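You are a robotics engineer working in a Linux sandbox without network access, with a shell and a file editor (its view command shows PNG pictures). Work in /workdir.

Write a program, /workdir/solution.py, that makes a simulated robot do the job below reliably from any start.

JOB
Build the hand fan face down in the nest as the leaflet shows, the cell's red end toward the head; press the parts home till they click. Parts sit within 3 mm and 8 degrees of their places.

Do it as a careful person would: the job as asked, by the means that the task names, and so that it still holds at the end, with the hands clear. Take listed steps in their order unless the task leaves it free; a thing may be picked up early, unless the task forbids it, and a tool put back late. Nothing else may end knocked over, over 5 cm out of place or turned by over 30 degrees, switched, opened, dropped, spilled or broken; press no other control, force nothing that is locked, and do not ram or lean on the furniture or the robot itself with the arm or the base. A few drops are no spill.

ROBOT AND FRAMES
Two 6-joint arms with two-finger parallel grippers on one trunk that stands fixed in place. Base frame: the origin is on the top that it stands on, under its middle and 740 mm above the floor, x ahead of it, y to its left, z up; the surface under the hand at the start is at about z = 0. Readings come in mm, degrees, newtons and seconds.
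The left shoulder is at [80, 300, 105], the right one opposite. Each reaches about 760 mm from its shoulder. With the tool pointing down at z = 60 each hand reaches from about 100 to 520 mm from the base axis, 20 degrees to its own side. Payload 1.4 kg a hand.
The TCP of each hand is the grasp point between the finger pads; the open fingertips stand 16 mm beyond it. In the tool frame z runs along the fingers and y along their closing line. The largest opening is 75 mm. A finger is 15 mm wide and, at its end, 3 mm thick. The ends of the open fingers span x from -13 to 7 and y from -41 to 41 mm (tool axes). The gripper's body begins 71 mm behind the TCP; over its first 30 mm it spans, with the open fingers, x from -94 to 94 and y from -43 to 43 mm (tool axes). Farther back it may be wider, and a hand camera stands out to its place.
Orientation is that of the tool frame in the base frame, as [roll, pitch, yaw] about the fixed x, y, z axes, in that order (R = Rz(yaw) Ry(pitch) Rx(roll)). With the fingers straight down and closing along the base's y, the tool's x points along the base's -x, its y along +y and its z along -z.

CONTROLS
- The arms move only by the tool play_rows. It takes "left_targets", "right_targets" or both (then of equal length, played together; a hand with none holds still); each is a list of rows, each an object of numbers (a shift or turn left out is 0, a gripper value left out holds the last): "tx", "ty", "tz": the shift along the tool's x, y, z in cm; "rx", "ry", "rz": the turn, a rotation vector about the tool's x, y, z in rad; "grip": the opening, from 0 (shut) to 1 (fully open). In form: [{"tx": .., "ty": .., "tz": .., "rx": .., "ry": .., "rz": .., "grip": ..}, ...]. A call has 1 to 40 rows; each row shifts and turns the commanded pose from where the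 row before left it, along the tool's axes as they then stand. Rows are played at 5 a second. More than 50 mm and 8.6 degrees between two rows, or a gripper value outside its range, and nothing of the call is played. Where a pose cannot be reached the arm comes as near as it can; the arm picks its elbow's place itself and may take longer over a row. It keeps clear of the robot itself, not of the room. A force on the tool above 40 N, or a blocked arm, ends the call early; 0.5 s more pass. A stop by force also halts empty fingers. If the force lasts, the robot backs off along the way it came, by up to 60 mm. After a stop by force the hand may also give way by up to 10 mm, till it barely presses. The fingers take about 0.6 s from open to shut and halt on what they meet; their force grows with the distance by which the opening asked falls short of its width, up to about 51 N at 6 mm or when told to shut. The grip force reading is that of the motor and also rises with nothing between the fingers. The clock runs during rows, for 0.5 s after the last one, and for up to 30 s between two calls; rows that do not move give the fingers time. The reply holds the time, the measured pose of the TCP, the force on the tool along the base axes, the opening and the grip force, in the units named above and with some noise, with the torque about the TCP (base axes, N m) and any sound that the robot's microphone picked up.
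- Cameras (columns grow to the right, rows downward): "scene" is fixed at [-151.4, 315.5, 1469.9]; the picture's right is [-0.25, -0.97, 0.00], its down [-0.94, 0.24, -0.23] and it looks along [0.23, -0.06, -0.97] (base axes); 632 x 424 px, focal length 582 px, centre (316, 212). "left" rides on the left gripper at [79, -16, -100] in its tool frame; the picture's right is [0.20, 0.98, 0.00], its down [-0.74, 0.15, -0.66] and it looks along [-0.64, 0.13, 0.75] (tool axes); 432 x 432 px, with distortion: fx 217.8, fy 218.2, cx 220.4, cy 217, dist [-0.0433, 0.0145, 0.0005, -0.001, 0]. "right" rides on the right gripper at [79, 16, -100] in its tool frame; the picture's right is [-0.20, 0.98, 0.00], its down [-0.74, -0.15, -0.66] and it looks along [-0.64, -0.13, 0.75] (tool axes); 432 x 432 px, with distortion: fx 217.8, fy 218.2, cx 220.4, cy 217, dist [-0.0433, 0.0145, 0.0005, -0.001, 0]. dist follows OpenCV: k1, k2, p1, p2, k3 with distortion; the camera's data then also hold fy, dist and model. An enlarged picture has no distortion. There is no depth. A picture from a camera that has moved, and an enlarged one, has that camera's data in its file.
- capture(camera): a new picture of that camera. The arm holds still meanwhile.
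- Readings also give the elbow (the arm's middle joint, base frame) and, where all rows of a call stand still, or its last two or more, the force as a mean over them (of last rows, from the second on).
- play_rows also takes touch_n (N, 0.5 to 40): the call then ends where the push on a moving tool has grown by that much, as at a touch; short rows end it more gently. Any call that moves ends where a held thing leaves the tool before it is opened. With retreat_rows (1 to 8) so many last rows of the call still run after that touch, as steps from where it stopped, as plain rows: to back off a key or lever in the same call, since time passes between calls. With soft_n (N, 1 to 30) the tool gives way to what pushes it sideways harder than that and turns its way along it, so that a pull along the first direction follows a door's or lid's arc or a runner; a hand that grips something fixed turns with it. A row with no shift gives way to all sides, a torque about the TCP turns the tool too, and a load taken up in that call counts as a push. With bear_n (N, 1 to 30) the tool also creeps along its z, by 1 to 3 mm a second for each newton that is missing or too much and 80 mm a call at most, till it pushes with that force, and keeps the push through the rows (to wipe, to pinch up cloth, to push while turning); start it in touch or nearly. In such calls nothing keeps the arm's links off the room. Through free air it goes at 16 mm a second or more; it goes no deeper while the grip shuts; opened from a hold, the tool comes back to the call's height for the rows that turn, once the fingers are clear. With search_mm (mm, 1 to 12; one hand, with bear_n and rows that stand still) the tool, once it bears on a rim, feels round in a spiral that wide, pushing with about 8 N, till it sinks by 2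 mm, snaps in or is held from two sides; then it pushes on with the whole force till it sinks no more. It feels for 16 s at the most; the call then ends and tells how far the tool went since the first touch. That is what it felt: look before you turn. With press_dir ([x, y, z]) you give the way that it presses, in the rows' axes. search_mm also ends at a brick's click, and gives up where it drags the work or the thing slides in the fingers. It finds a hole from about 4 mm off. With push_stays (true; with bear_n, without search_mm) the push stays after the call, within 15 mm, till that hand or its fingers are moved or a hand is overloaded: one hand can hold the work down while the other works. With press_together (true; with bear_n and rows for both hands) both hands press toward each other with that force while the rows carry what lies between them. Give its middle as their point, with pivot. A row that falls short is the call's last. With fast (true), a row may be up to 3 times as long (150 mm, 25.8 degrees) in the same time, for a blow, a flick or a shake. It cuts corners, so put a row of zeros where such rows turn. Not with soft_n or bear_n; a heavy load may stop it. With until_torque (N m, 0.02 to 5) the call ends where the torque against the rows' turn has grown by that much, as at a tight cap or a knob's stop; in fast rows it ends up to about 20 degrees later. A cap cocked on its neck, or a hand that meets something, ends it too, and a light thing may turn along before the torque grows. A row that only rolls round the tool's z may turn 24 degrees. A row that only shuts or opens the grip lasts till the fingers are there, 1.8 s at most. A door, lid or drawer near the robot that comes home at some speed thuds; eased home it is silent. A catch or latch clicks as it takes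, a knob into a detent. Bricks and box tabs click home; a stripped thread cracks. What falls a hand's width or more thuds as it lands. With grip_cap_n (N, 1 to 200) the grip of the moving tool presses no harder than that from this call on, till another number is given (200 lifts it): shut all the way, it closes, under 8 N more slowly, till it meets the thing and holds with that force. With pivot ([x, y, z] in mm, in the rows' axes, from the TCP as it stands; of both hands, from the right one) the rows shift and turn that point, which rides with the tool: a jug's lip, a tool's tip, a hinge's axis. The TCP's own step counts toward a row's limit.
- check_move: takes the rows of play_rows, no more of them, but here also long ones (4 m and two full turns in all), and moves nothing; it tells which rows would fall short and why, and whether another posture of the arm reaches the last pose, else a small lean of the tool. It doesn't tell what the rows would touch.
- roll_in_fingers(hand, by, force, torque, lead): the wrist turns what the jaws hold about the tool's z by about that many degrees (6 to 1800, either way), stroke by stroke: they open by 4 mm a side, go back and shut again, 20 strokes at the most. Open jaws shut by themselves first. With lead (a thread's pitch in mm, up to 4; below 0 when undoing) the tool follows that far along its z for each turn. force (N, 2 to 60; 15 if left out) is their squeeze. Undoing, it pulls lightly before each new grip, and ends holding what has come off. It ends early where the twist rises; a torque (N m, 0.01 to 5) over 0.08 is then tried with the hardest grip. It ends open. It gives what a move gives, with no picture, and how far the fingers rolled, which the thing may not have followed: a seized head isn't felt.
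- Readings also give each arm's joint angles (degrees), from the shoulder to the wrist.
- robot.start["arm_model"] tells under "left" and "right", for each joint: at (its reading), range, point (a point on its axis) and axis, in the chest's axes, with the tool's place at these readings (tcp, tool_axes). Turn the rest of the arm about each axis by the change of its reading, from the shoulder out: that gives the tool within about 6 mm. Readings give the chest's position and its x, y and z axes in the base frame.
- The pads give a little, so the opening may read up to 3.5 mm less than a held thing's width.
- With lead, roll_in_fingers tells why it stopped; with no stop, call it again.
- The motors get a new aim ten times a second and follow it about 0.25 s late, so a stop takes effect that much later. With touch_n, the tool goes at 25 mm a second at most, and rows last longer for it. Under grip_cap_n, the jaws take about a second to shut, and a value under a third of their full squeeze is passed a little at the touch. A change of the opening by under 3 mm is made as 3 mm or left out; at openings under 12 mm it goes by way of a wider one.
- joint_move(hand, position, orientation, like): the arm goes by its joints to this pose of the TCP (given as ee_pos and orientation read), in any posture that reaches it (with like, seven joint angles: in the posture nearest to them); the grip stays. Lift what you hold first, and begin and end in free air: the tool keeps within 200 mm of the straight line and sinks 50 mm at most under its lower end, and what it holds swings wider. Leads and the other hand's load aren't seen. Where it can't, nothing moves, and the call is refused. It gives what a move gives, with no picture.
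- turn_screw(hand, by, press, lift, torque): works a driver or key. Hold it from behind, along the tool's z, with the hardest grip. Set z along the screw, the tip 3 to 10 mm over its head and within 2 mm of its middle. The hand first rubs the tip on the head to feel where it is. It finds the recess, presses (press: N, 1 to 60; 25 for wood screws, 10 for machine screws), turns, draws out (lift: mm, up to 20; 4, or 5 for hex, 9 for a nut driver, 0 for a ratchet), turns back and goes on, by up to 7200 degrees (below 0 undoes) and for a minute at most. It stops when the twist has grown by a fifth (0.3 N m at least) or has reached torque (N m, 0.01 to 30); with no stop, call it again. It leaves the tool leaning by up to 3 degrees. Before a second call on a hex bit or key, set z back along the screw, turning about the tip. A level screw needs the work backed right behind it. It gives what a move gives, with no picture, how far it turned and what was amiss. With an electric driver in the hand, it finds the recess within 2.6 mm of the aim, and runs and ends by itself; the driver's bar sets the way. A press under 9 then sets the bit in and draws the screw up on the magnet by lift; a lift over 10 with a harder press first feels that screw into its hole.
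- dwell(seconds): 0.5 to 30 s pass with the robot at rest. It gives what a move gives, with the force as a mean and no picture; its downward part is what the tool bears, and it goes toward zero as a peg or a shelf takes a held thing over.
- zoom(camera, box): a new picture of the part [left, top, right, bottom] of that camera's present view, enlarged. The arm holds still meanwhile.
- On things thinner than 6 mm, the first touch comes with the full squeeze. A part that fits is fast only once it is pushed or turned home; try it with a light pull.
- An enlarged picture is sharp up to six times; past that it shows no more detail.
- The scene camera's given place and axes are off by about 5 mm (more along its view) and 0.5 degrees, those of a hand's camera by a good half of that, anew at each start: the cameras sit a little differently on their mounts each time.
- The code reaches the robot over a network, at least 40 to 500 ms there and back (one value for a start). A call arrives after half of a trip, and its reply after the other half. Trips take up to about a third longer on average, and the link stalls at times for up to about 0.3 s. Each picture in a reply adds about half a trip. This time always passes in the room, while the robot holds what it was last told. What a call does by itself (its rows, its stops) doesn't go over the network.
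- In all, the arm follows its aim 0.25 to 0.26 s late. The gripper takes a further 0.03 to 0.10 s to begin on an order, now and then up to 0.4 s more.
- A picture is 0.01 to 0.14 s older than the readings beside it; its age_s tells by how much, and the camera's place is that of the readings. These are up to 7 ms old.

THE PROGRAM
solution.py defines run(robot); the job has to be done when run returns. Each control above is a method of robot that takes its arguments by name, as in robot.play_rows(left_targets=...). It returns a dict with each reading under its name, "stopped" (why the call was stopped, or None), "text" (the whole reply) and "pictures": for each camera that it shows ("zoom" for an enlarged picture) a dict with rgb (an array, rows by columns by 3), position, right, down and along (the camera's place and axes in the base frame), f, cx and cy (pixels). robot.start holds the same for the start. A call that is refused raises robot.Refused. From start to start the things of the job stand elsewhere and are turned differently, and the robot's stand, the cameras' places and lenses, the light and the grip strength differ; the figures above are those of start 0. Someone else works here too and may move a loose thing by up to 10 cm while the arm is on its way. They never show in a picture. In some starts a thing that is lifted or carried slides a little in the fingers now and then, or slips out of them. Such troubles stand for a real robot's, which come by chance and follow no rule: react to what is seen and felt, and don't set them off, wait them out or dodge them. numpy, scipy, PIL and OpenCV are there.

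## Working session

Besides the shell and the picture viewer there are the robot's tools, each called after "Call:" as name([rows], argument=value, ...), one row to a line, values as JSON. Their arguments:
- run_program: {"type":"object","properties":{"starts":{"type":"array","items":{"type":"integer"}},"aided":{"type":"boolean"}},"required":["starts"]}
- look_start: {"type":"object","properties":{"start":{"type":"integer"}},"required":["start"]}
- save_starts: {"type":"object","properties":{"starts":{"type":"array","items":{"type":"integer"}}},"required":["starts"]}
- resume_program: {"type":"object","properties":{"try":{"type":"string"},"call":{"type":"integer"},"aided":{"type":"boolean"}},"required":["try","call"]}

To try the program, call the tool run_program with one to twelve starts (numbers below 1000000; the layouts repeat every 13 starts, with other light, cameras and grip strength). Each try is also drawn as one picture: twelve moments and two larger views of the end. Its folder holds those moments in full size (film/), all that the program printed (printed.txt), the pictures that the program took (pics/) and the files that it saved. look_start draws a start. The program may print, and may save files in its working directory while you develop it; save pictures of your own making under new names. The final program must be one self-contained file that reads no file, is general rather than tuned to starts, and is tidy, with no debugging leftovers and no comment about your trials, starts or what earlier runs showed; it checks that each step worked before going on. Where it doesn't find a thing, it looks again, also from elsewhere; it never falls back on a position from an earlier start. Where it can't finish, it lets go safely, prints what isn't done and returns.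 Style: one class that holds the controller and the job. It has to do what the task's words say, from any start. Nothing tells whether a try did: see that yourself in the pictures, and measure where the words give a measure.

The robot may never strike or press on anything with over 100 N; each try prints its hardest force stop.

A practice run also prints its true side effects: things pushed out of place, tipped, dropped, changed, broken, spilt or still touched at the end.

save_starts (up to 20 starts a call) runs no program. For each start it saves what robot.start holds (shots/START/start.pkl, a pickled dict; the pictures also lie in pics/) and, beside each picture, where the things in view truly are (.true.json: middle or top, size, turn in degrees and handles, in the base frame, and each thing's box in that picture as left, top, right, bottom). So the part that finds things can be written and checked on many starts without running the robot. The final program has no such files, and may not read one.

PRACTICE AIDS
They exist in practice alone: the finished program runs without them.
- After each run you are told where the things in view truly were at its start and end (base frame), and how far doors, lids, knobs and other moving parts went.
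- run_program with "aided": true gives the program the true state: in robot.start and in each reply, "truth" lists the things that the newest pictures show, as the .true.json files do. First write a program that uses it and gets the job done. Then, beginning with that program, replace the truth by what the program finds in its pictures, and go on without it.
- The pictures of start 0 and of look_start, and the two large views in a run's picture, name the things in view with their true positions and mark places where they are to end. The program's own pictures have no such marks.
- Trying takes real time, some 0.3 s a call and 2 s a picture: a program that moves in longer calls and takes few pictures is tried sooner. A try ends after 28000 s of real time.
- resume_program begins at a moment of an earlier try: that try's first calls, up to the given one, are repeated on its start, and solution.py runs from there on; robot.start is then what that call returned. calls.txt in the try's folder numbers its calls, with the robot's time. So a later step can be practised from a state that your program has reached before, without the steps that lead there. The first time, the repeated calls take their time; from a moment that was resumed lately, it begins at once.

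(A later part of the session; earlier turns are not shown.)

```bash
cd /workdir && cat src/e_job*
```

```text
# ---------------------------------------------------------------- the job


class FanBuilder:
    """Controller of both arms and the job that they do."""

    def __init__(self, robot):
        self.robot = robot
        self.arms = [self.new_arm(side) for side in ("left", "right")]
        self.parts = new_parts()
        self.things = {part.name: part for part in [new_part("pallet", pallet(), 180), *self.parts]}
        self.places = {}
        self.built = {"nest": np.eye(4)}
        self.mast, self.assembly, self.nest, self.nest_sights = mast(), nest(), None, []
        self.mat, self.paper = (np.zeros(mat_points().shape[:2], kind) for kind in (bool, int))
        self.clicks = 0
        self.failed, self.doubts = [], []
        self.random = np.random.default_rng(0)
        self.remap()

    def new_arm(self, side):
        start = self.robot.start
        base = np.add(start["arm_model"][side]["point"][0], start["chest position"])[:2]
        arm = SimpleNamespace(side=side, base=base, outward=np.sign(base[1]), lens=start["pictures"][side], load=None,
                              lead=np.zeros(6), play=np.zeros(6), errors=np.zeros(6), calibrated=False, bulk=None)
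        arm.given = arm.build = SimpleNamespace(stand=pose([*base, 0]), flange=np.eye(4))
        arm.rest = joint_angles(arm.given, self.post(arm, 75 * arm.outward, 200, 130))
        self.read(arm, start)
        arm.home = arm.q
        arm.given_mount = arm.mount = inv(tool_pose(arm.given, arm.q)) @ camera_pose(arm.lens)
        return arm

    # ------------------------------------------------------------ moving

    def read(self, arm, reply):
        T = pose(reply[arm.side + "_ee_pos"], rot("xyz", reply[arm.side + "_orientation"]))
        arm.q, arm.width = joint_angles(arm.given, T), reply[arm.side + "_grip_width"]
        arm.force = np.array(reply[arm.side + "_wrist_force"])

    def joints(self, arm):
        """True joint angles."""
        return arm.q + arm.play + arm.errors

    def hand(self, arm):
        """True pose of the tool."""
        return tool_pose(arm.build, self.joints(arm))

    def play(self, arm, rows, **options):
        reply = self.robot.play_rows(**{arm.side + "_targets": rows}, **options)
        self.read(arm, reply)
        self.heard(reply) #D
        self.listen(reply)
        if arm.load and (arm.width < arm.load.width / 2 or "left the tool" in reply["text"]):
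            part, T = arm.load.part, self.hand(arm) @ arm.load.pose
            arm.lead = np.zeros(6)
            self.forget(part, apply(T, part.middle), T)
            self.let_go(arm, arm.width + 8, 25)
            raise RuntimeError("the %s slipped out of the fingers" % part.name)
        return reply

    def listen(self, reply):
        """Counts the catches that take and those that let go again."""
        for line in reply["text"].splitlines():
            if line.startswith("heard"):
                self.clicks += line.count("snap") + line.count("click") - line.count("pop")

    def command(self, arm, aims, still=0):
        """Plays joint aims (as the motors read them) as rows. The present aim lies arm.lead ahead of the reading."""
        poses = [tool_pose(arm.given, arm.q + arm.lead)]
        for q in aims:
            poses += straight(poses[-1], tool_pose(arm.given, q), 45, 8.3)
        steps = [np.r_[D[:3, 3] / 10, rotvec(D)].tolist() for A, B in zip(poses, poses[1:]) for D in [inv(A) @ B]]
        rows = [dict(zip(("tx", "ty", "tz", "rx", "ry", "rz"), step)) for step in steps] + [{}] * still
        for first in range(0, len(rows), 40):
            reply = self.play(arm, rows[first:first + 40])
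            if reply["stopped"] or "out of reach" in reply["text"]:
                arm.lead = np.zeros(6)
                return False
        arm.lead = aims[-1] - arm.q
        return True

    def follow(self, arm, path):
        """Moves through true joint angles in free air, each joint led by as much as its friction holds it back."""
        aims, lead, before = [], np.zeros(6), self.joints(arm)
        for q in path:
            step, before = q - before, q
            lead = np.clip(lead + step * 8, -FRICTION, FRICTION)
            arm.play = np.where(np.abs(step) > 0.02, -BACKLASH * np.sign(step), arm.play)
            aims.append(q - arm.errors - arm.play + lead)
        done = self.command(arm, aims, still=1)
        arm.lead = lead * done
        return done

    def slide(self, arm, T, step=15):
        return self.follow(arm, [joint_angles(arm.build, P) for P in straight(self.hand(arm), T, step)])

    def settle(self, arm, T, point=(0, 0, TIP), within=(0.6, 0.3, 0.3, 0.5), tries=8):
        """Brings a point of the tool to where it is at T, using only the joints that move it most finely.

        within: how far off it may stay (mm) for the shoulder and two wrist joints, and (degrees) for the roll."""
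        fine = [1, 3, 4, 5]
        for _ in range(tries):
            q, hand = self.joints(arm), self.hand(arm)
            J = jacobian(arm.build, q, apply(hand, point))[:, fine]
            roll = np.degrees(rotvec(inv(hand) @ T)[2])
            roll *= abs(roll) > within[3]
            step = np.linalg.solve(J[:, :3], apply(T, point) - apply(hand, point) - roll * J[:, 3])
            step = np.append(step * (np.abs(step) * np.linalg.norm(J[:, :3], axis=0) > within[:3]), roll)
            print("      settle", apply(T, point) - apply(hand, point), step) #D
            if not step.any():
                return True
            aim = np.zeros(6)
            aim[fine] = 0.85 * step
            lead = FRICTION * np.sign(aim)
            self.command(arm, [arm.q + aim + lead], still=1)
            arm.lead = lead
        return False

    def dipped(self, arm, q, depth):
        """Joint angles at which the shoulder alone has brought the fingertips lower by the depth."""
        slope = jacobian(arm.build, q, apply(tool_pose(arm.build, q), [0, 0, TIP]))[2, 1]
        return q - np.eye(6)[1] * depth / slope

    def bear(self, arm, T, point, force):
        """Pushes down at a point that rides with the tool: the soft joints are aimed beyond the pose T."""
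        q, start = joint_angles(arm.build, T), arm.q + arm.lead
        give = -force * jacobian(arm.build, q, apply(T, point))[2] / STIFFNESS
        aim = q - arm.errors - arm.play + give + np.clip(give, -FRICTION, FRICTION)
        return self.command(arm, np.linspace(start, aim, 2 + int(np.abs(aim - start).max() / 1.2))[1:], still=2)

    def relax(self, arm):
        """Takes the push off, leaving the tool where it is."""
        self.command(arm, np.linspace(arm.q + arm.lead, arm.q, 4)[1:], still=1)

    def grip(self, arm, width, force=200):
        q = arm.q
        self.play(arm, [{"grip": float(np.clip(width / 75, 0, 1))}], grip_cap_n=force)
        arm.lead = arm.lead + q - arm.q

    # ------------------------------------------------------------ keeping clear

    def remap(self, without=(), also=()):
        """Maps the heights of all that is known."""
        heights = np.float32(behind_mat(self.mat, self.paper, 415))
        paint_heights(heights, self.mast, np.eye(4))
        self.no_mat = cv2.dilate(np.uint8(heights > 0), round_kernel(6))
        foot = solid([box(-36, 36, -100, 100, 0, 20), disc(36, 0, 70)])
        for shape, T in [*[(foot, pose([*arm.base, 0])) for arm in self.arms], *self.standing(without), *also]:
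            paint_heights(heights, shape, T)
        self.maps = widened(heights)

    def standing(self, without=()):
        """Shapes and poses of the assembly and the loose things."""
        loose = [(self.things[name].shape, T) for name, T in self.places.items() if name not in without]
        return loose + [(self.assembly, self.nest)] * (self.nest is not None and "nest" not in without)

    def finger_room(self, T, width, margin):
        return headroom(self.maps[margin], apply(T, both_fingers(width)))

    def other(self, arm):
        return next(other for other in self.arms if other is not arm)

    def room_beside(self, arm, points):
        """How far points are from the other arm, which is parked unless its bulk is noted."""
        other = self.other(arm)
        if other.bulk is None:
            return room_from_arm(other, other.rest, points).min()
        return min(room_from_arm(other, other.q, points).min(), other.bulk.query(points)[0].min() - 12)

    def body_room(self, arm, q, T, width, margin):
        """Room above the mapped things and beside the other arm."""
        points = arm_points(arm.build, q, T, width)
        beside = self.room_beside(arm, np.vstack([points, apply(T, both_fingers(width, 4))]))
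        return min(headroom(self.maps[margin], points), beside - margin / 2)

    def airy(self, arm, q, margin):
        """Whether the arm and what it holds are clear of everything by the margin."""
        T, gap = tool_pose(arm.build, q), min(margin, 10)
        if room_in_joints(arm, q) < 1 or room_from_self(arm, q, arm.width) < 3 + gap / 2:
            return False
        if min(self.body_room(arm, q, T, arm.width, margin), self.finger_room(T, arm.width, margin)) < gap:
            return False
        return arm.load is None or headroom(self.maps[margin], apply(T @ arm.load.pose, arm.load.part.shape.V)) > gap

    def eased(self, arm, T):
        """Joint angles for a pose on the way; where the wrist cannot bend enough, the tool leans outward."""
        return np.minimum(joint_angles(arm.build, T), arm.errors + [np.inf, np.inf, np.inf, 84, np.inf, np.inf])

    def swing(self, arm, a, b):
        """Joint angles from a (left out) to b, the tool keeping to an even slope."""
        heights = [tool_pose(arm.build, q)[2, 3] for q in (a, b)]
        for n in range(int(np.abs(b - a).max() / 9) + 1, 200):
            poses = [tool_pose(arm.build, a + (b - a) * k / n) for k in range(n + 1)]
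            for T, z in zip(poses, np.linspace(*heights, n + 1)):
                T[2, 3] = z
            steps = np.array([offset(A, B) for A, B in zip(poses, poses[1:])])
            if np.linalg.norm(steps[:, :3], axis=1).max() < 32 and np.linalg.norm(steps[:, 3:], axis=1).max() < 0.12:
                return [self.eased(arm, T) for T in poses[1:]]

    def clear_swing(self, arm, a, b, margin):
        return all(self.airy(arm, q, margin) for q in self.swing(arm, a, b)[::-1])

    def rise(self, arm, *poses):
        """Joint angles along straight lines through the poses, the first left out."""
        return [self.eased(arm, T) for A, B in zip(poses, poses[1:]) for T in straight(A, B, 20)]

    def way_out(self, arm, T, height, margin):
        """Joint angles from a pose out into free air: up to the height at least, and if need be toward open space."""
        roll = np.clip(joint_angles(arm.build, T)[5], -100, 100)
        haven = self.post(arm, self.bearing(arm, T[:3, 3]), 240, 130) @ spin("z", roll)
        for share in (0, 0.1, 0.2, 0.4, 0.7, 1):
            for z in np.arange(max(height, T[2, 3] + 15 * (share > 0)), 220, 12):
                above = raised(T, z - T[2, 3])
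                out = nudged(above, share * offset(above, haven))
                if self.airy(arm, self.eased(arm, out), margin):
                    return self.rise(arm, T, above, out)
        return None

    def detour(self, arm, a, b, margin):
        """Stops on a free way between two postures, found among chance postures ever further from the direct one."""
        trees = [[[a]], [[b]]]
        for n in range(500):
            stray = min(1, 0.15 + n / 200) * self.random.uniform(-1, 1, 6) * [220, 220, 100, 0.3, 0.5, 0.8]
            q = self.eased(arm, nudged(tool_pose(arm.build, a + (b - a) * self.random.random()), stray))
            if not self.airy(arm, q, margin):
                continue
            links = []
            for tree in trees:
                nearest = sorted(tree[1:], key=lambda stops: np.abs(stops[-1] - q).sum())[:2]
                for stops in tree[:1] + nearest:
                    if self.clear_swing(arm, stops[-1], q, margin):
                        tree.append(stops + [q])
                        links.append(tree[-1])
                        break
            if len(links) == 2:
                return links[0] + links[1][-2::-1]
        return None

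    def route(self, arm, goal, margin):
        """A free way to the goal: up, across and down, or else round about.

        A load is carried low. An empty hand stays above any loose part, wherever that may lie by now."""
        start, last = self.hand(arm), [joint_angles(arm.build, goal)]
        least = 80 * (np.linalg.norm(offset(start, goal)[:2]) > 40 and not arm.load)
        for height in np.arange(max(least, min(start[2, 3], goal[2, 3])), max(140, start[2, 3], goal[2, 3]) + 13, 12):
            A, B = (raised(T, max(0, height - T[2, 3])) for T in (start, goal))
            a, b = self.eased(arm, A), self.eased(arm, B)
            if self.airy(arm, a, margin) and self.clear_swing(arm, a, b, margin):
                return self.rise(arm, start, A) + self.swing(arm, a, b) + self.rise(arm, B, goal)[:-1] + last
        up, down = (self.way_out(arm, T, least, margin) for T in (start, goal))
        stops = up and down and self.detour(arm, up[-1], down[-1], margin)
        return stops and up + [q for a, b in zip(stops, stops[1:]) for q in self.swing(arm, a, b)] + down[::-1] + last

    def post(self, arm, bearing, radius, height, lean=0):
        """The tool pointing down, or leaning outward, square to the arm."""
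        return pose([*arm.base, height]) @ spin("z", bearing) @ pose([radius, 0, 0]) @ DOWN @ spin("y", -lean)

    def bearing(self, arm, point):
        return np.degrees(np.arctan2(*(point[:2] - arm.base)[::-1]))

    def reach(self, arm, goal):
        """Takes the tool to the goal if there is a free way, and tells whether there was."""
        other = self.other(arm)
        if not other.parked and other.bulk is None:
            self.park(other)
        path = self.route(arm, goal, 12) or self.route(arm, goal, 3) or self.route(arm, goal, 0)
        if path is None:
            print("NO WAY", arm.side, goal.round(4).tolist()) #D
            self.checkpoint("noway") #D
            return False
        arm.parked, arm.way_back = False, ([self.joints(arm)] + path)[::-1]
        path = [q for q, before in zip(path, [self.joints(arm)] + path) if np.abs(q - before).max() > 1e-3]
        if path and not self.follow(arm, path):
            self.back_off(arm)
            raise RuntimeError("the %s arm was stopped on its way" % arm.side)
        return True

    def back_off(self, arm):
        """Moves a stopped hand a little toward open space, so that its next way is another one."""
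        T = self.hand(arm)
        toward = offset(T, self.post(arm, self.bearing(arm, T[:3, 3]), 240, 130))[:2]
        self.slide(arm, pose([*15 * unit(toward), 6]) @ T, 6)

    def travel(self, arm, goal):
        if not self.reach(arm, goal):
            raise RuntimeError("no free way for the %s arm" % arm.side)

    def park(self, arm):
        self.travel(arm, tool_pose(arm.build, arm.rest))
        arm.parked = True

    # ------------------------------------------------------------ looking

    def zoom(self, camera, centre, half):
        reply = self.robot.zoom(camera=camera, box=[int(v) for v in (*centre - half, *centre + half)])
        self.heard(reply, True) #D
        self.listen(reply)
        return reply["pictures"]["zoom"]

    def look(self, arm, point=None, radius=None):
        """An enlarged picture of a ball round the point, or the whole view."""
        lens = arm.lens
        size = lens["rgb"].shape[0]
        centre, half = np.full(2, size / 2), size / 2
        if point is not None:
            X = apply(inv(self.hand(arm) @ arm.mount), point)
            ray = X[:2] / max(X[2], 1)
            half = int(np.clip(lens["f"] * radius / max(X[2], 1) * np.sqrt(1 + ray @ ray), size / 12, size / 2))
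            centre = np.clip(ray * lens["f"] + [lens["cx"], lens["cy"]], half, size - half).astype(int)
        picture = self.zoom(arm.side, centre, half)
        q = joint_angles(arm.given, camera_pose(picture) @ inv(arm.given_mount))
        arm.lead, arm.q = arm.lead + arm.q - q, q
        view = as_view(picture, self.hand(arm) @ arm.mount)
        view.screens = [(gripper(arm.width, 1.0), self.hand(arm))]
        return view

    def overhead(self, point=None, radius=None):
        """The scene camera's picture of the surroundings of a point, or its whole view."""
        lens = self.robot.start["pictures"]["scene"]
        size = np.array(lens["rgb"].shape[1::-1])
        centre = half = size / 2
        if point is not None:
            view = as_view(lens, camera_pose(lens))
            half = size * np.clip(radius * pixels_per_mm(view, point) / size[1], 1 / 12, 1 / 2)
            centre = np.clip(project(view, point), half, size - half)
        picture = self.zoom("scene", centre, half)
        return as_view(picture, camera_pose(picture))

    def note_mat(self, view, reach):
        """Marks where the view shows bare mat, and votes on whether the rest is paper or cardboard."""
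        points = mat_points()
        uv = project(view, points).clip(-9, 9999)
        shown = (np.linalg.norm(points - view.T[:3, 3], axis=-1) < reach) & inside(view, uv)
        shown &= sample(np.float32(cv2.dilate(screened(view), round_kernel(8))), uv) == 0
        bare = sample(np.float32(green(view, 0.11)), uv) > 0.9
        r, _, b = sample(view.smooth, uv).transpose(2, 0, 1)
        self.mat |= shown & bare
        self.paper += (shown & ~bare) * np.where(r - b > 0.17 * (r + b), -3, r > 110)

    # ------------------------------------------------------------ the nest, and what it tells of the arms

    def spot_nest(self, view, look, step):
        """Searches a wide view for the nest, round points a step apart, and checks the best guesses enlarged."""
        guesses = []
        for point in grid(range(120, 400, step), range(-400, 401, step), [0]):
            if inside(view, project(view, point)):
                poses = [pose(point) @ spin("z", a) @ pose([0, 60, 0]) for a in range(0, 360, 6)]
                guesses += [fit([(view, self.assembly)], T, [9, 9, 9, 2, 2, 5], 5, count=400)
                            for T in search(view, self.assembly, poses, 0.58 * step, 3, keep=2)]
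        for guess in sorted(guesses, key=lambda g: -g.gain)[:3]:
            near = look(apply(guess.T, [0, -60, 10]), 140)
            seen = fit([(near, self.assembly)], guess.T, [9, 9, 12, 2, 2, 5], 5)
            print("nest guess", seen.T[:3, 3], heading(seen.T), seen.met) #D
            if seen.met > 0.45:
                return pose(ground(near, project(near, seen.T[:3, 3])), rot("z", heading(seen.T)))
        return None

    def seek_nest(self):
        """Looks for the nest with the hands' cameras."""
        for bearing in (-30, 0, -60):
            for arm in self.arms:
                self.grip(arm, 0)
                self.travel(arm, self.post(arm, bearing * arm.outward, 250, 200, 15))
                T = self.spot_nest(self.look(arm), lambda point, radius: self.look(arm, point, radius), 65)
                if T is not None:
                    return T
        raise RuntimeError("the nest is not to be seen")

    def measure_mount(self, arm):
        """Finds how the camera sits on the hand from the outlines of the fingers; tells whether they were clear."""
        sights = []
        for width in (10, 70):
            self.grip(arm, width)
            for y in {0} if width < 20 else {-width / 2, width / 2}:
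                view = self.look(arm, apply(self.hand(arm), [0, y, 8]), 20)
                view.T, view.screens = arm.mount, []
                shape = solid(fingers(arm.width, sections=FINGER[:4]))
                shape.sharp[:] = False
                sights.append((view, shape))
        self.grip(arm, 0)
        fits = []
        for shift in sorted(grid(range(-8, 9, 4), range(-8, 9, 4), [0]), key=np.linalg.norm):
            fits += [fit(sights, pose(arm.mount[:3, :3] @ (shift + [0, 0, depth])), [6, 6, 6, 0.25, 0.25, 0.25], 2.5,
                         expected=np.eye(4)) for depth in (-8, 0, 8)]
            best = max(fits, key=lambda f: f.met)
            if best.met > 0.5:
                break
        print("mount", arm.side, offset(np.eye(4), best.T).round(3), best.met) #D
        if best.met > 0.35:
            arm.mount = inv(best.T) @ arm.mount
        return best.met > 0.35

    def views_of(self, arm, points, lowest, tries):
        """Postures in free air from which the hand's camera has the points in view, not too low in the picture."""
        found = []
        bounds = (-35, 150, 95, -15, -25, -70), (35, 400, 190, 15, 20, 70)
        for aside, radius, height, *turns in self.random.uniform(*bounds, (tries, 6)):
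            T = self.post(arm, self.bearing(arm, points.mean(0)) + aside, radius, height) @ spin("xyz", turns)
            X = apply(inv(T @ arm.mount), points)
            rays = X[:, :2] / np.maximum(X[:, 2:], 1)
            if np.abs(rays).max() < 0.9 and rays[:, 1].max() < lowest and X[:, 2].mean() < 420:
                q = joint_angles(arm.build, T)
                found += [q] * bool(room_in_joints(arm, q) > 4 and self.airy(arm, q, 21))
        return found

    def viewpoints(self, arm, count):
        """Postures, as unlike as may be, that show the nest."""
        found = np.array(self.views_of(arm, apply(self.nest, grid([-50, 50], [-165, 45], [10])), 0.45, 2500))
        if len(found) < count:
            raise RuntimeError("the %s hand cannot get a view of the nest" % arm.side)
        marks = np.c_[found[:, 1:3], found[:, 1:4].sum(1), found[:, 4:]] / [30, 40, 20, 15, 50]
        chosen = [np.argmin(np.linalg.norm(marks - marks.mean(0), axis=1))]
        while len(chosen) < count:
            chosen.append(np.argmax(np.linalg.norm(marks[:, None] - marks[chosen], axis=2).min(1)))
        return found[chosen[:1] + sorted(chosen[1:], key=lambda k: found[k, 5])]

    def calibrate(self, arm):
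        """Looks at the nest from several postures to learn the errors of the arm's readings."""
        for q in self.viewpoints(arm, 8):
            if not (self.airy(arm, q, 6) and self.reach(arm, tool_pose(arm.build, q))):
                continue
            arm.calibrated = arm.calibrated or self.measure_mount(arm)
            if not arm.calibrated:
                continue
            known = sum(sight[0] is arm for sight in self.nest_sights)
            view = self.look(arm, apply(self.nest, [0, -60, 10]), 115 if known else 150)
            self.keep(view, "calib") #D
            guesses = search(view, self.assembly, [self.nest @ spin("z", a) for a in (-6, -3, 0, 3, 6)],
                             20 if known else 55, 2)
            seen = best_fit(view, self.assembly, guesses, [20, 20, 20, 4, 4, 4], 5)
            if seen.met > 0.4:
                spread = 1.5 * seen.spread + spread_of([0.5, 0.5, 0.4, 0.1, 0.1, 0.1])
                weight = np.linalg.cholesky(np.linalg.inv(spread)).T
                self.nest_sights.append((arm, arm.q + arm.play, inv(view.T) @ seen.T, weight))
                self.solve_errors()
        print(arm.side, "errors", arm.errors, "flange", arm.build.flange[:3, 3], "stand", arm.build.stand[:3, 3], "sights", len(self.nest_sights)) #D
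        if sum(sight[0] is arm for sight in self.nest_sights) < 3:
            raise RuntimeError("the %s hand's camera does not recognise the nest" % arm.side)
        self.remap()

    def solve_errors(self):
        """Joint errors, builds and the nest's pose that agree best with all sights of the nest.

        These leave a common shift open; it is fixed by taking the first reading of each hand as about right."""
        arms = [arm for arm in self.arms if arm.calibrated]
        sigma = np.r_[0.7, 0.7, 1, 2, 2, 2, 0.7, 0.4, 1.2, np.radians([0.25] * 3), 8, 2, 4, 0.7, 0.7]

        def adopt(x):
            self.nest = pose([x[0], x[1], 0], rot("z", x[2]))
            for arm, values in zip(arms, x[3:].reshape(len(arms), -1) * sigma):
                arm.errors = values[:6]
                arm.build = SimpleNamespace(stand=arm.given.stand @ pose(values[12:15], rot("xy", values[15:])),
                                            flange=pose(values[6:9], turn(values[9:12])))

        def misses(x):
            adopt(x)
            at_home = [offset(tool_pose(arm.given, arm.home), tool_pose(arm.build, arm.home + arm.errors))[:2] / [2, 4]
                       for arm in arms]
            return np.concatenate([x[3:], *at_home] + [
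                weight @ offset(self.nest, tool_pose(arm.build, q + arm.errors) @ arm.mount @ seen)
                for arm, q, seen, weight in self.nest_sights])

        start = np.r_[self.nest[:2, 3], heading(self.nest), np.zeros(len(sigma) * len(arms))]
        adopt(least_squares(misses, start, loss="soft_l1", f_scale=2.5).x)

    def get_ready(self):
        """Draws the hands back from the leaflet, finds the nest and gets to know both arms."""
        for arm in self.arms:
            self.slide(arm, self.post(arm, 0, 185, 130), 30)
            arm.parked = True
        for arm in self.arms:
            self.park(arm)
        view = self.overhead()
        rough = self.spot_nest(view, self.overhead, 200)
        self.note_mat(view, np.inf)
        self.nest = self.seek_nest() if rough is None else rough
        self.remap()
        self.arms.sort(key=lambda arm: np.linalg.norm(arm.base - self.nest[:2, 3]))
        for arm in self.arms:
            self.calibrate(arm)
        self.mat[:], self.paper[:] = False, 0
        if rough is not None:
            view.T = self.nest @ inv(rough) @ view.T
            self.note_mat(view, np.inf)
        self.remap()
```

```bash
cd /workdir && cat src/h_move*
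```

```text
    # ------------------------------------------------------------ taking and setting down

    def sight(self, arm, part, T):
        """The pose of a loose part in a close look, if it still lies about at T."""
        view = self.look(arm, apply(T, part.middle), part.radius + 14)
        self.keep(view, "sight " + part.name) #D
        poses = [pose(T[:3, 3] + [0, 0, h], rot("z", a) @ T[:3, :3]) for a in (-4, 0, 4) for h in (-2, 1, 4)]
        tilt = 0.5 if part.fell is None else 3
        screens = self.fixed() * (part.fell is None)
        seen = self.locate(view, part, poses, 12, (4, 4, 2, tilt, tilt, 4), screens)
        if seen.met < 0.38:
            print("  sight failed", seen.met) #D
            return None
        expected = pose([*seen.T[:2, 3], T[2, 3]], rot("z", heading(seen.T @ inv(T))) @ T[:3, :3])
        free = seen.T[2, 3] - T[2, 3] #D
        seen = fit([(view, part.shape)], seen.T, (4, 4, 1.2, tilt, tilt, 4), 0.4, screens, expected)
        print("  sight", offset(T, seen.T) * [1, 1, 1, 57, 57, 57], seen.met, "r", np.linalg.norm(seen.T[:2, 3] - arm.base), "free z", free) #D
        return seen.T

    def regard(self, load, view, sigma):
        """Updates the pose of the held part from a picture, allowing for its having slid between the pads."""
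        shape, hand = load.part.shape, self.hand(load.arm)
        expected, cell = hand @ load.pose, max(0.5, 1.3 * shape.gleam)
        mirroring = [(gripper(load.arm.width, 1 + 2 * shape.gleam), hand)] * (shape.gleam > 0)
        guesses = [expected] + search(view, shape, [expected], 2 * sigma[0] + 0.5, cell, mirroring, keep=2)
        seen = held = best_fit(view, shape, guesses, spread_of(sigma, hand), 0.6, mirroring, expected, bloom=0.1)
        slid = held #D
        if held.met < 0.65:
            slides = [hand @ pose([0, 0, TIP - 3 + z]) @ spin("y", a) @ pose([0, 0, 3 - TIP]) @ load.pose
                      for z in np.arange(-3, min(8, self.depth_of(load, np.eye(4))), 1.5) for a in range(-42, 43, 6)]
            slid = best_fit(view, shape, search(view, shape, slides, 0.6, cell, mirroring),
                            spread_of((0.6, 0.2, 1, 1, 4, 1.5), hand), 0.8, mirroring, bloom=0.1)
            seen = likelier(held, slid, 0.15)
        before = load.pose #D
        load.unseen = 0 if seen.met > 0.2 else load.unseen + 1
        if seen.met > 0.33:
            load.pose = inv(hand) @ seen.T
        print("  in hand", offset(before, load.pose) * [1, 1, 1, 57, 57, 57], held.met, held.gain, slid.met, slid.gain, "SLID" if seen is not held else "") #D

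    def look_at_load(self, load, more):
        return self.look(load.arm, apply(self.hand(load.arm) @ load.pose, load.part.middle), load.part.radius + more)

    def depth_of(self, way, T):
        """How far the fingertips reach below the top of the part at T."""
        return apply(T, way.part.shape.V)[:, 2].max() - apply(T @ way.grasp.pose, [0, 0, TIP])[2] + way.grasp.lean / 9

    def pick(self, way):
        """Goes to a loose part, takes a close look and takes it."""
        arm, part = way.arm, way.part
        self.failed.append(way.start @ way.grasp.pose)
        self.grip(arm, way.grasp.opening)
        self.travel(arm, raised(way.start @ way.grasp.pose, self.depth_of(way, way.start) + 18))
        seen = self.sight(arm, part, way.start)
        if seen is None:
            self.forget(part, way.start[:3, 3])
            raise RuntimeError("the %s is no longer where it was" % part.name)
        self.take(way, seen, 22)
        self.failed.pop()

    def take(self, way, T, lift):
        """Lowers the open fingers round the part at T, grips it and lifts it."""
        arm, part, grasp = way.arm, way.part, way.grasp
        goal = T @ grasp.pose
        above = raised(goal, self.depth_of(way, T) + 3)
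        self.slide(arm, above)
        self.settle(arm, above, within=(2, 0.7, 0.7, 1.5), tries=3)
        self.slide(arm, raised(goal, 1), 6)
        self.settle(arm, goal, within=(0.35, 0.6, 0.6, 2), tries=5)
        before = self.hand(arm)
        there = np.linalg.norm(offset(goal, before)[:3]) < 3
        if there:
            self.grip(arm, 0, grasp.squeeze)
        print("  grip", arm.width, grasp.width, "off", offset(goal, before)[:3], offset(goal, self.hand(arm))[:3]) #D
        if not (there and -5 < arm.width - grasp.width < 2):
            self.let_go(arm, grasp.opening, above[2, 3] - goal[2, 3] + 15)
            self.forget(part, T[:3, 3])
            raise RuntimeError("the fingers missed the " + part.name)
        way.pose, way.width, way.unseen = pose([0, 0, -0.4]) @ inv(before) @ T, arm.width, 0
        way.pose[1, 3] = inv(grasp.pose)[1, 3]
        arm.load, way.start, part.fell, part.let_in = way, T, None, None
        self.places.pop(part.name, None)
        self.remap()
        self.slide(arm, raised(self.hand(arm), lift), 8)
        view = self.look_at_load(way, 8)
        self.keep(view, "held " + part.name) #D
        self.regard(way, view, (1.5, 0.3, 0.5, 1, 2, 2))

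    def nudge(self, part):
        """Pushes a part out of a tight spot with the shut fingertips."""
        arm, start, corner, shift = self.plan_nudge(part)
        print("plan nudge", arm.side, "nudge", 1, start[:3].round(2).tolist(), shift) #D
        T = self.places[part.name]
        height = apply(T, part.shape.V)[:, 2].max()
        self.failed.append(start)
        self.grip(arm, 0)
        self.travel(arm, raised(start, height + 15))
        self.forget(part, apply(T, part.middle) + 0.8 * shift)
        self.slide(arm, raised(start, 2), 6)
        self.settle(arm, start, corner, within=(0.7, 1.5, 1.5, 4), tries=3)
        self.slide(arm, pose(shift) @ start, 4)
        self.slide(arm, raised(pose(0.9 * shift) @ start, height + 15), 8)
        self.remap()

    def let_go(self, arm, width, rise):
        arm.load = None
        self.grip(arm, width)
        self.slide(arm, raised(self.hand(arm), rise), 8)

    def lay_aside(self, load):
        """Chooses a spot on the mat for a part that was meant for its seat."""
        puts, rest = self.puts(load.part), load.part.rests[0]
        self.remap()
        if not self.choose_spot(load.part, load, rest, rest, puts):
            raise RuntimeError("there is no room to set the %s down" % load.part.name)
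        self.failed.append(self.nest @ load.seat @ load.grasp.pose)
        load.seat = None

    def set_down(self, load):
        arm, part = load.arm, load.part
        self.travel(arm, raised(load.low @ inv(load.pose), 18))
        self.regard(load, self.look_at_load(load, 8), (0.15, 0.1, 0.15, 0.3, 0.5, 0.5))
        goal = load.low @ inv(load.pose)
        self.slide(arm, raised(goal, 1.5), 5)
        self.follow(arm, [self.dipped(arm, self.joints(arm), self.hand(arm)[2, 3] - goal[2, 3] + 0.8)])
        self.relax(arm)
        self.places[part.name] = load.rest
        self.let_go(arm, load.grasp.opening + 4, 30)
        self.remap()

    # ------------------------------------------------------------ fitting parts in

    def seat_in(self, view, part, seat, screens):
        """Poses of the nest and of a seat in it as this picture shows them, whatever is left of the arm's errors."""
        middle = pose(apply(inv(self.nest), ground(view, view.size / 2, 30)))
        shape = joined([(self.assembly, inv(middle))])
        expected = self.nest @ middle
        guesses = [expected] + search(view, shape, [raised(expected, h) for h in (-2, 0, 2)], 5, 0.7, screens, keep=2)
        seen = best_fit(view, shape, guesses, [1.5, 1.5, 1, 0.25, 0.25, 0.4], 1, screens, expected, 2500)
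        print("  nest", offset(expected, seen.T) * [1, 1, 1, 57, 57, 57], seen.met) #D
        nest_pose = work = seen.T @ inv(middle)
        if part.host != "nest":
            parts = joined([(self.things[name].shape, inv(middle) @ T)
                            for name, T in self.built.items() if name != "nest"])
            before = seen.T #D
            seen = fit([(view, parts)], seen.T, [0.5, 0.5, 0.2, 0.1, 0.1, 0.7], 0.7, screens, count=2000)
            print("  work", offset(before, seen.T) * [1, 1, 1, 57, 57, 57], seen.met) #D
            work = seen.T @ inv(middle)
        return nest_pose, work @ seat

    def aim(self, load, aside):
        """Pose of the seat, shifted a little along the hand's axes, as one picture shows it with the held part."""
        arm, part = load.arm, load.part
        view = self.look_at_load(load, 28)
        self.keep(view, "hover " + part.name) #D
        self.regard(load, view, (0.15, 0.1, 0.15, 0.3, 0.5, 0.5))
        nest, seat = self.seat_in(view, part, load.seat, [(part.shape, self.hand(arm) @ load.pose)])
        self.drawn(view, [(self.assembly, nest), (part.shape, self.hand(arm) @ load.pose)], "hover " + part.name) #D
        return pose([*self.hand(arm)[:2, :2] @ aside, 0]) @ seat

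    def lower_in(self, load, seat, aside):
        """One try at lowering the held part into its seat; gives the height above the seat that it came to.

        It passes each entry by the shoulder alone, since every joint that starts to move adds a sideways error."""
        arm, part = load.arm, load.part

        def above(height):
            return pose(self.nest[:3, :3] @ [0, shift, height]) @ seat @ inv(load.pose)

        def before(entry):
            return tool_pose(arm.build, self.dipped(arm, joint_angles(arm.build, above(entry - 0.5)), -2.5))

        def gap():
            return (inv(seat) @ self.hand(arm) @ load.pose)[2, 3]
        where = lambda: (inv(pose(seat[:3, 3], self.nest[:3, :3])) @ self.hand(arm) @ load.pose)[:3, 3] #D

        end = max(part.short, part.catch - 0.5)
        for entry, shift in part.entries.items():
            if gap() > entry + 6:
                self.slide(arm, before(entry), 5)
                seat = self.aim(load, aside)
            self.settle(arm, before(entry), load.pose[:3, 3], tries=8 if entry == max(part.entries) else 5)
            first = where() #D
            self.follow(arm, [self.dipped(arm, self.joints(arm), gap() - max(entry - 2.5, end))])
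            print("  start", first, "dipped", where()) #D
        height = np.inf
        while end + 1.2 < gap() < height - 0.6:
            height = gap()
            self.settle(arm, above(max(end, height - 3)), load.pose[:3, 3], tries=2)
            print("  slid", where()) #D
        print("  lowered", where(), arm.force) #D
        self.second_opinion(load, seat, seat) #D
        height = gap()
        self.relax(arm)
        return height

    def insert(self, load):
        """Brings the held part into its seat, as deep as it goes lightly; tells whether it went in."""
        arm, part = load.arm, load.part
        hover = max(part.entries) + 9
        self.travel(arm, raised(self.nest @ load.seat, hover) @ inv(load.pose))
        self.checkpoint("over " + part.name) #D
        for n, aside in enumerate([(0, 0), (0, 0), (1.1, 0), (-1.1, 0), (0, 0.8), (0, -0.8)]):
            seat = self.aim(load, aside)
            if load.unseen > 1:
                break
            height = self.lower_in(load, seat, aside)
            if height < part.release + 0.2 * n or self.clicks > self.clicks_due():
                self.let_go(arm, load.grasp.width + 6, self.depth_of(load, np.eye(4)) + 10)
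                return True
            self.slide(arm, raised(self.hand(arm), hover - height), 5)
        return False

    def clicks_due(self):
        return sum(part.catch > 0 for part in self.parts if part.name in self.built)

    def inspect(self, arm, part, seat):
        """Poses, as the arm sees them now, of a seat and of the part that should be in it (None if not seen)."""
        view = self.look(arm, apply(self.nest @ seat, part.middle), part.radius + 25)
        nest, seat = self.seat_in(view, part, seat, [(part.shape, self.nest @ seat)])
        screens, cell = [(self.assembly, nest)], max(0.5, 1.3 * part.shape.gleam)
        usual = seat @ part.waits
        flat = best_fit(view, part.shape, [raised(usual, height) for height in (0, 2, 4)], spread_of(part.play, seat),
                        1, screens, usual, bloom=0.1)
        lean = min(15, 300 / part.radius)
        poses = [raised(seat, height) @ spin("xy", tilt) for height in (3, 7)
                 for tilt in ((0, 0), (lean, 0), (-lean, 0), (0, lean), (0, -lean))]
        askew = best_fit(view, part.shape, search(view, part.shape, poses, 8, cell, screens),
                         [3, 3, 3, 8, 8, 6], 1, screens, bloom=0.1)
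        seen = likelier(flat, askew, 0.11)
        T = seen.T if seen.T[2, 3] > seat[2, 3] else at_height(view, part, seen.T, seat[2, 3])
        self.keep(view, "placed " + part.name, seat=seat, nest=nest) #D
        self.drawn(view, [(self.assembly, nest), (part.shape, seen.T)], "placed " + part.name) #D
        print("  placed", offset(np.eye(4), inv(seat) @ seen.T) * [1, 1, 1, 57, 57, 57], flat.met, flat.gain, askew.met, askew.gain, "ASKEW" if seen is askew else "") #D
        return seat, T if seen.met > 0.27 else None

    def poise(self, arm, part, seat, presses):
        """Brings the fingertips over a part, ready to press it; gives their pose in the seat's frame."""
        self.remap(without=("nest",))
        _, T, hold = max(((*self.best_turn(arm, part, self.nest @ seat, hold, hold.width), hold) for hold in presses),
                         key=lambda o: o[0] - np.linalg.norm(offset(self.hand(arm), o[1] @ o[2].pose)[3:]) / 20)
        self.remap(also=[(part.shape, raised(self.nest @ seat, 4))])
        self.travel(arm, raised(T @ hold.pose, 28))
        self.grip(arm, hold.width)
        return inv(self.nest @ seat) @ T @ hold.pose

    def push(self, arm, goal, most):
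        """Presses with the fingertips, harder and harder till it clicks or the force is at its most."""
        self.slide(arm, raised(goal, 5), 5)
        self.settle(arm, raised(goal, 5), within=(1, 0.5, 0.5, 2))
        self.slide(arm, goal, 3)
        for force in range(4, most + 1, 5):
            borne = self.bear(arm, goal, (0, 0, TIP), force)
            if not borne or self.clicks > self.clicks_due():
                break
        print("  push", force, offset(goal, self.hand(arm))[:3], arm.force) #D
        self.relax(arm)
        self.slide(arm, raised(self.hand(arm), 18), 8)

    def steadying(self, helper):
        """Poses that set a shut hand on the rotor's hub, each with the corner that touches, the best first."""
        hub, options = apply(self.nest @ self.built["rotor"], [0, 0, 16.6]), []
        for T, corner in self.pointings(helper, hub, range(0, 61, 10), 10):
            ease = self.comfort(helper, raised(T, 8), 0)
            if ease:
                room = self.room_beside(helper, arm_points(helper.build, joint_angles(helper.build, T), T, 0))
                options.append((ease * min(room, 35) * -T[2, 2], T, corner))
        return [option[1:] for option in sorted(options, key=lambda o: -o[0])]

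    def hold_down(self, helper):
        """Sets the fingertips on the head of the fan, if they can get there, and leaves them pressing lightly."""
        self.grip(helper, 0)
        for T, corner in self.steadying(helper)[:3]:
            if self.reach(helper, raised(T, 25)):
                self.slide(helper, raised(T, 5), 5)
                self.settle(helper, raised(T, 5), corner, within=(1, 1, 1, 3), tries=3)
                self.slide(helper, T, 3)
                self.bear(helper, T, corner, 6)
                print("  steady", offset(T, self.hand(helper))[:3], helper.force, helper.q) #D
                return True
        return False

    def push_steadied(self, arm, goal, most):
        """Pushes while the other hand holds the head down, since the work would tip about the saddle."""
        helper = self.other(arm)
        arm.bulk = cKDTree(np.vstack([arm_points(arm.build, joint_angles(arm.build, T), T, arm.width)
                                      for T in (self.hand(arm), goal)]))
        try:
            held = self.hold_down(helper)
            self.push(arm, goal, most)
            if held:
                self.relax(helper)
                self.slide(helper, raised(self.hand(helper), 20), 8)
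                helper.parked = self.follow(helper, helper.way_back)
        finally:
            arm.bulk = None

    def centre(self, way, seat):
        """Pinches from all sides, just above the guides, to nudge a part that has stayed on them into the seat."""
        arm, part = way.arm, way.part
        level = raised(seat, max(part.entries) + 0.8 - apply(way.grasp.pose, [0, 0, TIP])[2])
        poses = [level @ S @ way.grasp.pose for S in part.turns]
        for pair in (poses[::2], poses[1::2]):
            T = max(pair, key=lambda T: room_in_joints(arm, joint_angles(arm.build, T)))
            self.grip(arm, way.grasp.width + 12)
            self.travel(arm, raised(T, 22))
            self.slide(arm, raised(T, 1), 6)
            self.settle(arm, T, within=(0.4, 0.4, 0.4, 2))
            self.grip(arm, way.grasp.width + 0.6, 8)
            self.let_go(arm, way.grasp.width + 6, 22)

    def drive_home(self, way):
        """Checks the part in its seat and presses it till it clicks; gives its pose in the nest, if it is home.

        A part that will not go home is taken out again."""
        arm, part = way.arm, way.part
        for n in range(4):
            press = self.poise(arm, part, way.seat, part.presses[n % len(part.presses)])
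            seat, T = self.inspect(arm, part, way.seat)
            clicked = self.clicks > self.clicks_due()
            if T is None:
                break
            miss = offset(np.eye(4), inv(seat) @ T)
            aside, height = np.linalg.norm(miss[:2]), miss[2]
            tilt = np.degrees(np.linalg.norm(miss[3:5] - rotvec(part.waits)[:2]))
            turned_off = abs(np.degrees(miss[5])) > part.twist and part.period > 15
            down = aside < 1.8 and height < 1.8 and tilt < 5 and not turned_off
            if clicked or down and not part.catch:
                return way.seat @ spin("z", np.degrees(miss[5]))
            if part.short and aside < 5 and n < 2:
                print("centre") #D
                self.centre(way, seat)
            elif aside > part.slop or tilt > (4 if n else 8) or turned_off or n == 3:
                self.grip(arm, way.grasp.width + 6)
                self.take(way, T, max(part.entries) + 10)
                return None
            else:
                push = self.push_steadied if part.overhangs else self.push
                push(arm, seat @ pose(miss[:3]) @ press, (29 if n else 24) if part.catch else 9)
            if self.clicks > self.clicks_due():
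                return way.seat @ spin("z", np.degrees(miss[5]))
        self.forget(part, apply(seat, part.middle), seat)
        raise RuntimeError("the %s is not in its seat" % part.name)

    def advance(self, part):
        """Takes the part a stage further: to a better spot on the mat, or home."""
        way = next((arm.load for arm in self.arms if arm.load), part.let_in)
        if way is None:
            if part.name not in self.places:
                self.seek(part)
            way = self.plan(part)
            if way is None:
                self.nudge(part)
                return
            print("plan", part.name, way.arm.side, "direct" if way.seat is not None else "relay", round(way.ease, 2), way.grasp.lean) #D
            if way.start is not None:
                self.pick(way)
        if way.arm.load and way.seat is not None and not self.insert(way):
            self.lay_aside(way)
        if way.seat is None:
            self.set_down(way)
            return
        part.let_in = way
        home = self.drive_home(way)
        if home is not None:
            self.built[part.name] = home
            self.assembly = joined([(self.assembly, np.eye(4)), (part.shape, home)])
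            self.clicks, self.failed = self.clicks_due(), []
        self.remap()

    def build_in(self, part):
        trouble = "the %s does not go home" % part.name
        part.searches = 0
        for _ in range(8):
            try:
                self.advance(part)
            except (RuntimeError, self.robot.Refused) as error:
                trouble = error
                print("TROUBLE", error) #D
                self.checkpoint("trouble") #D
                self.remap()
            if part.name in self.built:
                self.checkpoint("built " + part.name) #D
                return
        raise RuntimeError(trouble)

    # ------------------------------------------------------------ the whole job

    def withdraw(self, arm):
        """Sets down what the hand still holds and takes the hand out of the way."""
        if arm.load:
            if arm.load.seat is not None:
                self.lay_aside(arm.load)
            self.set_down(arm.load)
        if not arm.parked:
            self.park(arm)

    def run(self):
        try:
            self.get_ready()
            self.checkpoint("ready") #D
            self.survey()
            self.checkpoint("surveyed") #D
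            for part in self.parts:
                self.build_in(part)
        except (RuntimeError, self.robot.Refused) as error:
            print("Stopped: %s." % error)
        for arm in self.arms:
            try:
                self.withdraw(arm)
            except (RuntimeError, self.robot.Refused) as error:
                print("The %s hand is not clear: %s." % (arm.side, error))
        left = [part.name for part in self.parts if part.name not in self.built]
        print("Not built in: %s." % ", ".join(left) if left else "The fan is built.")
```

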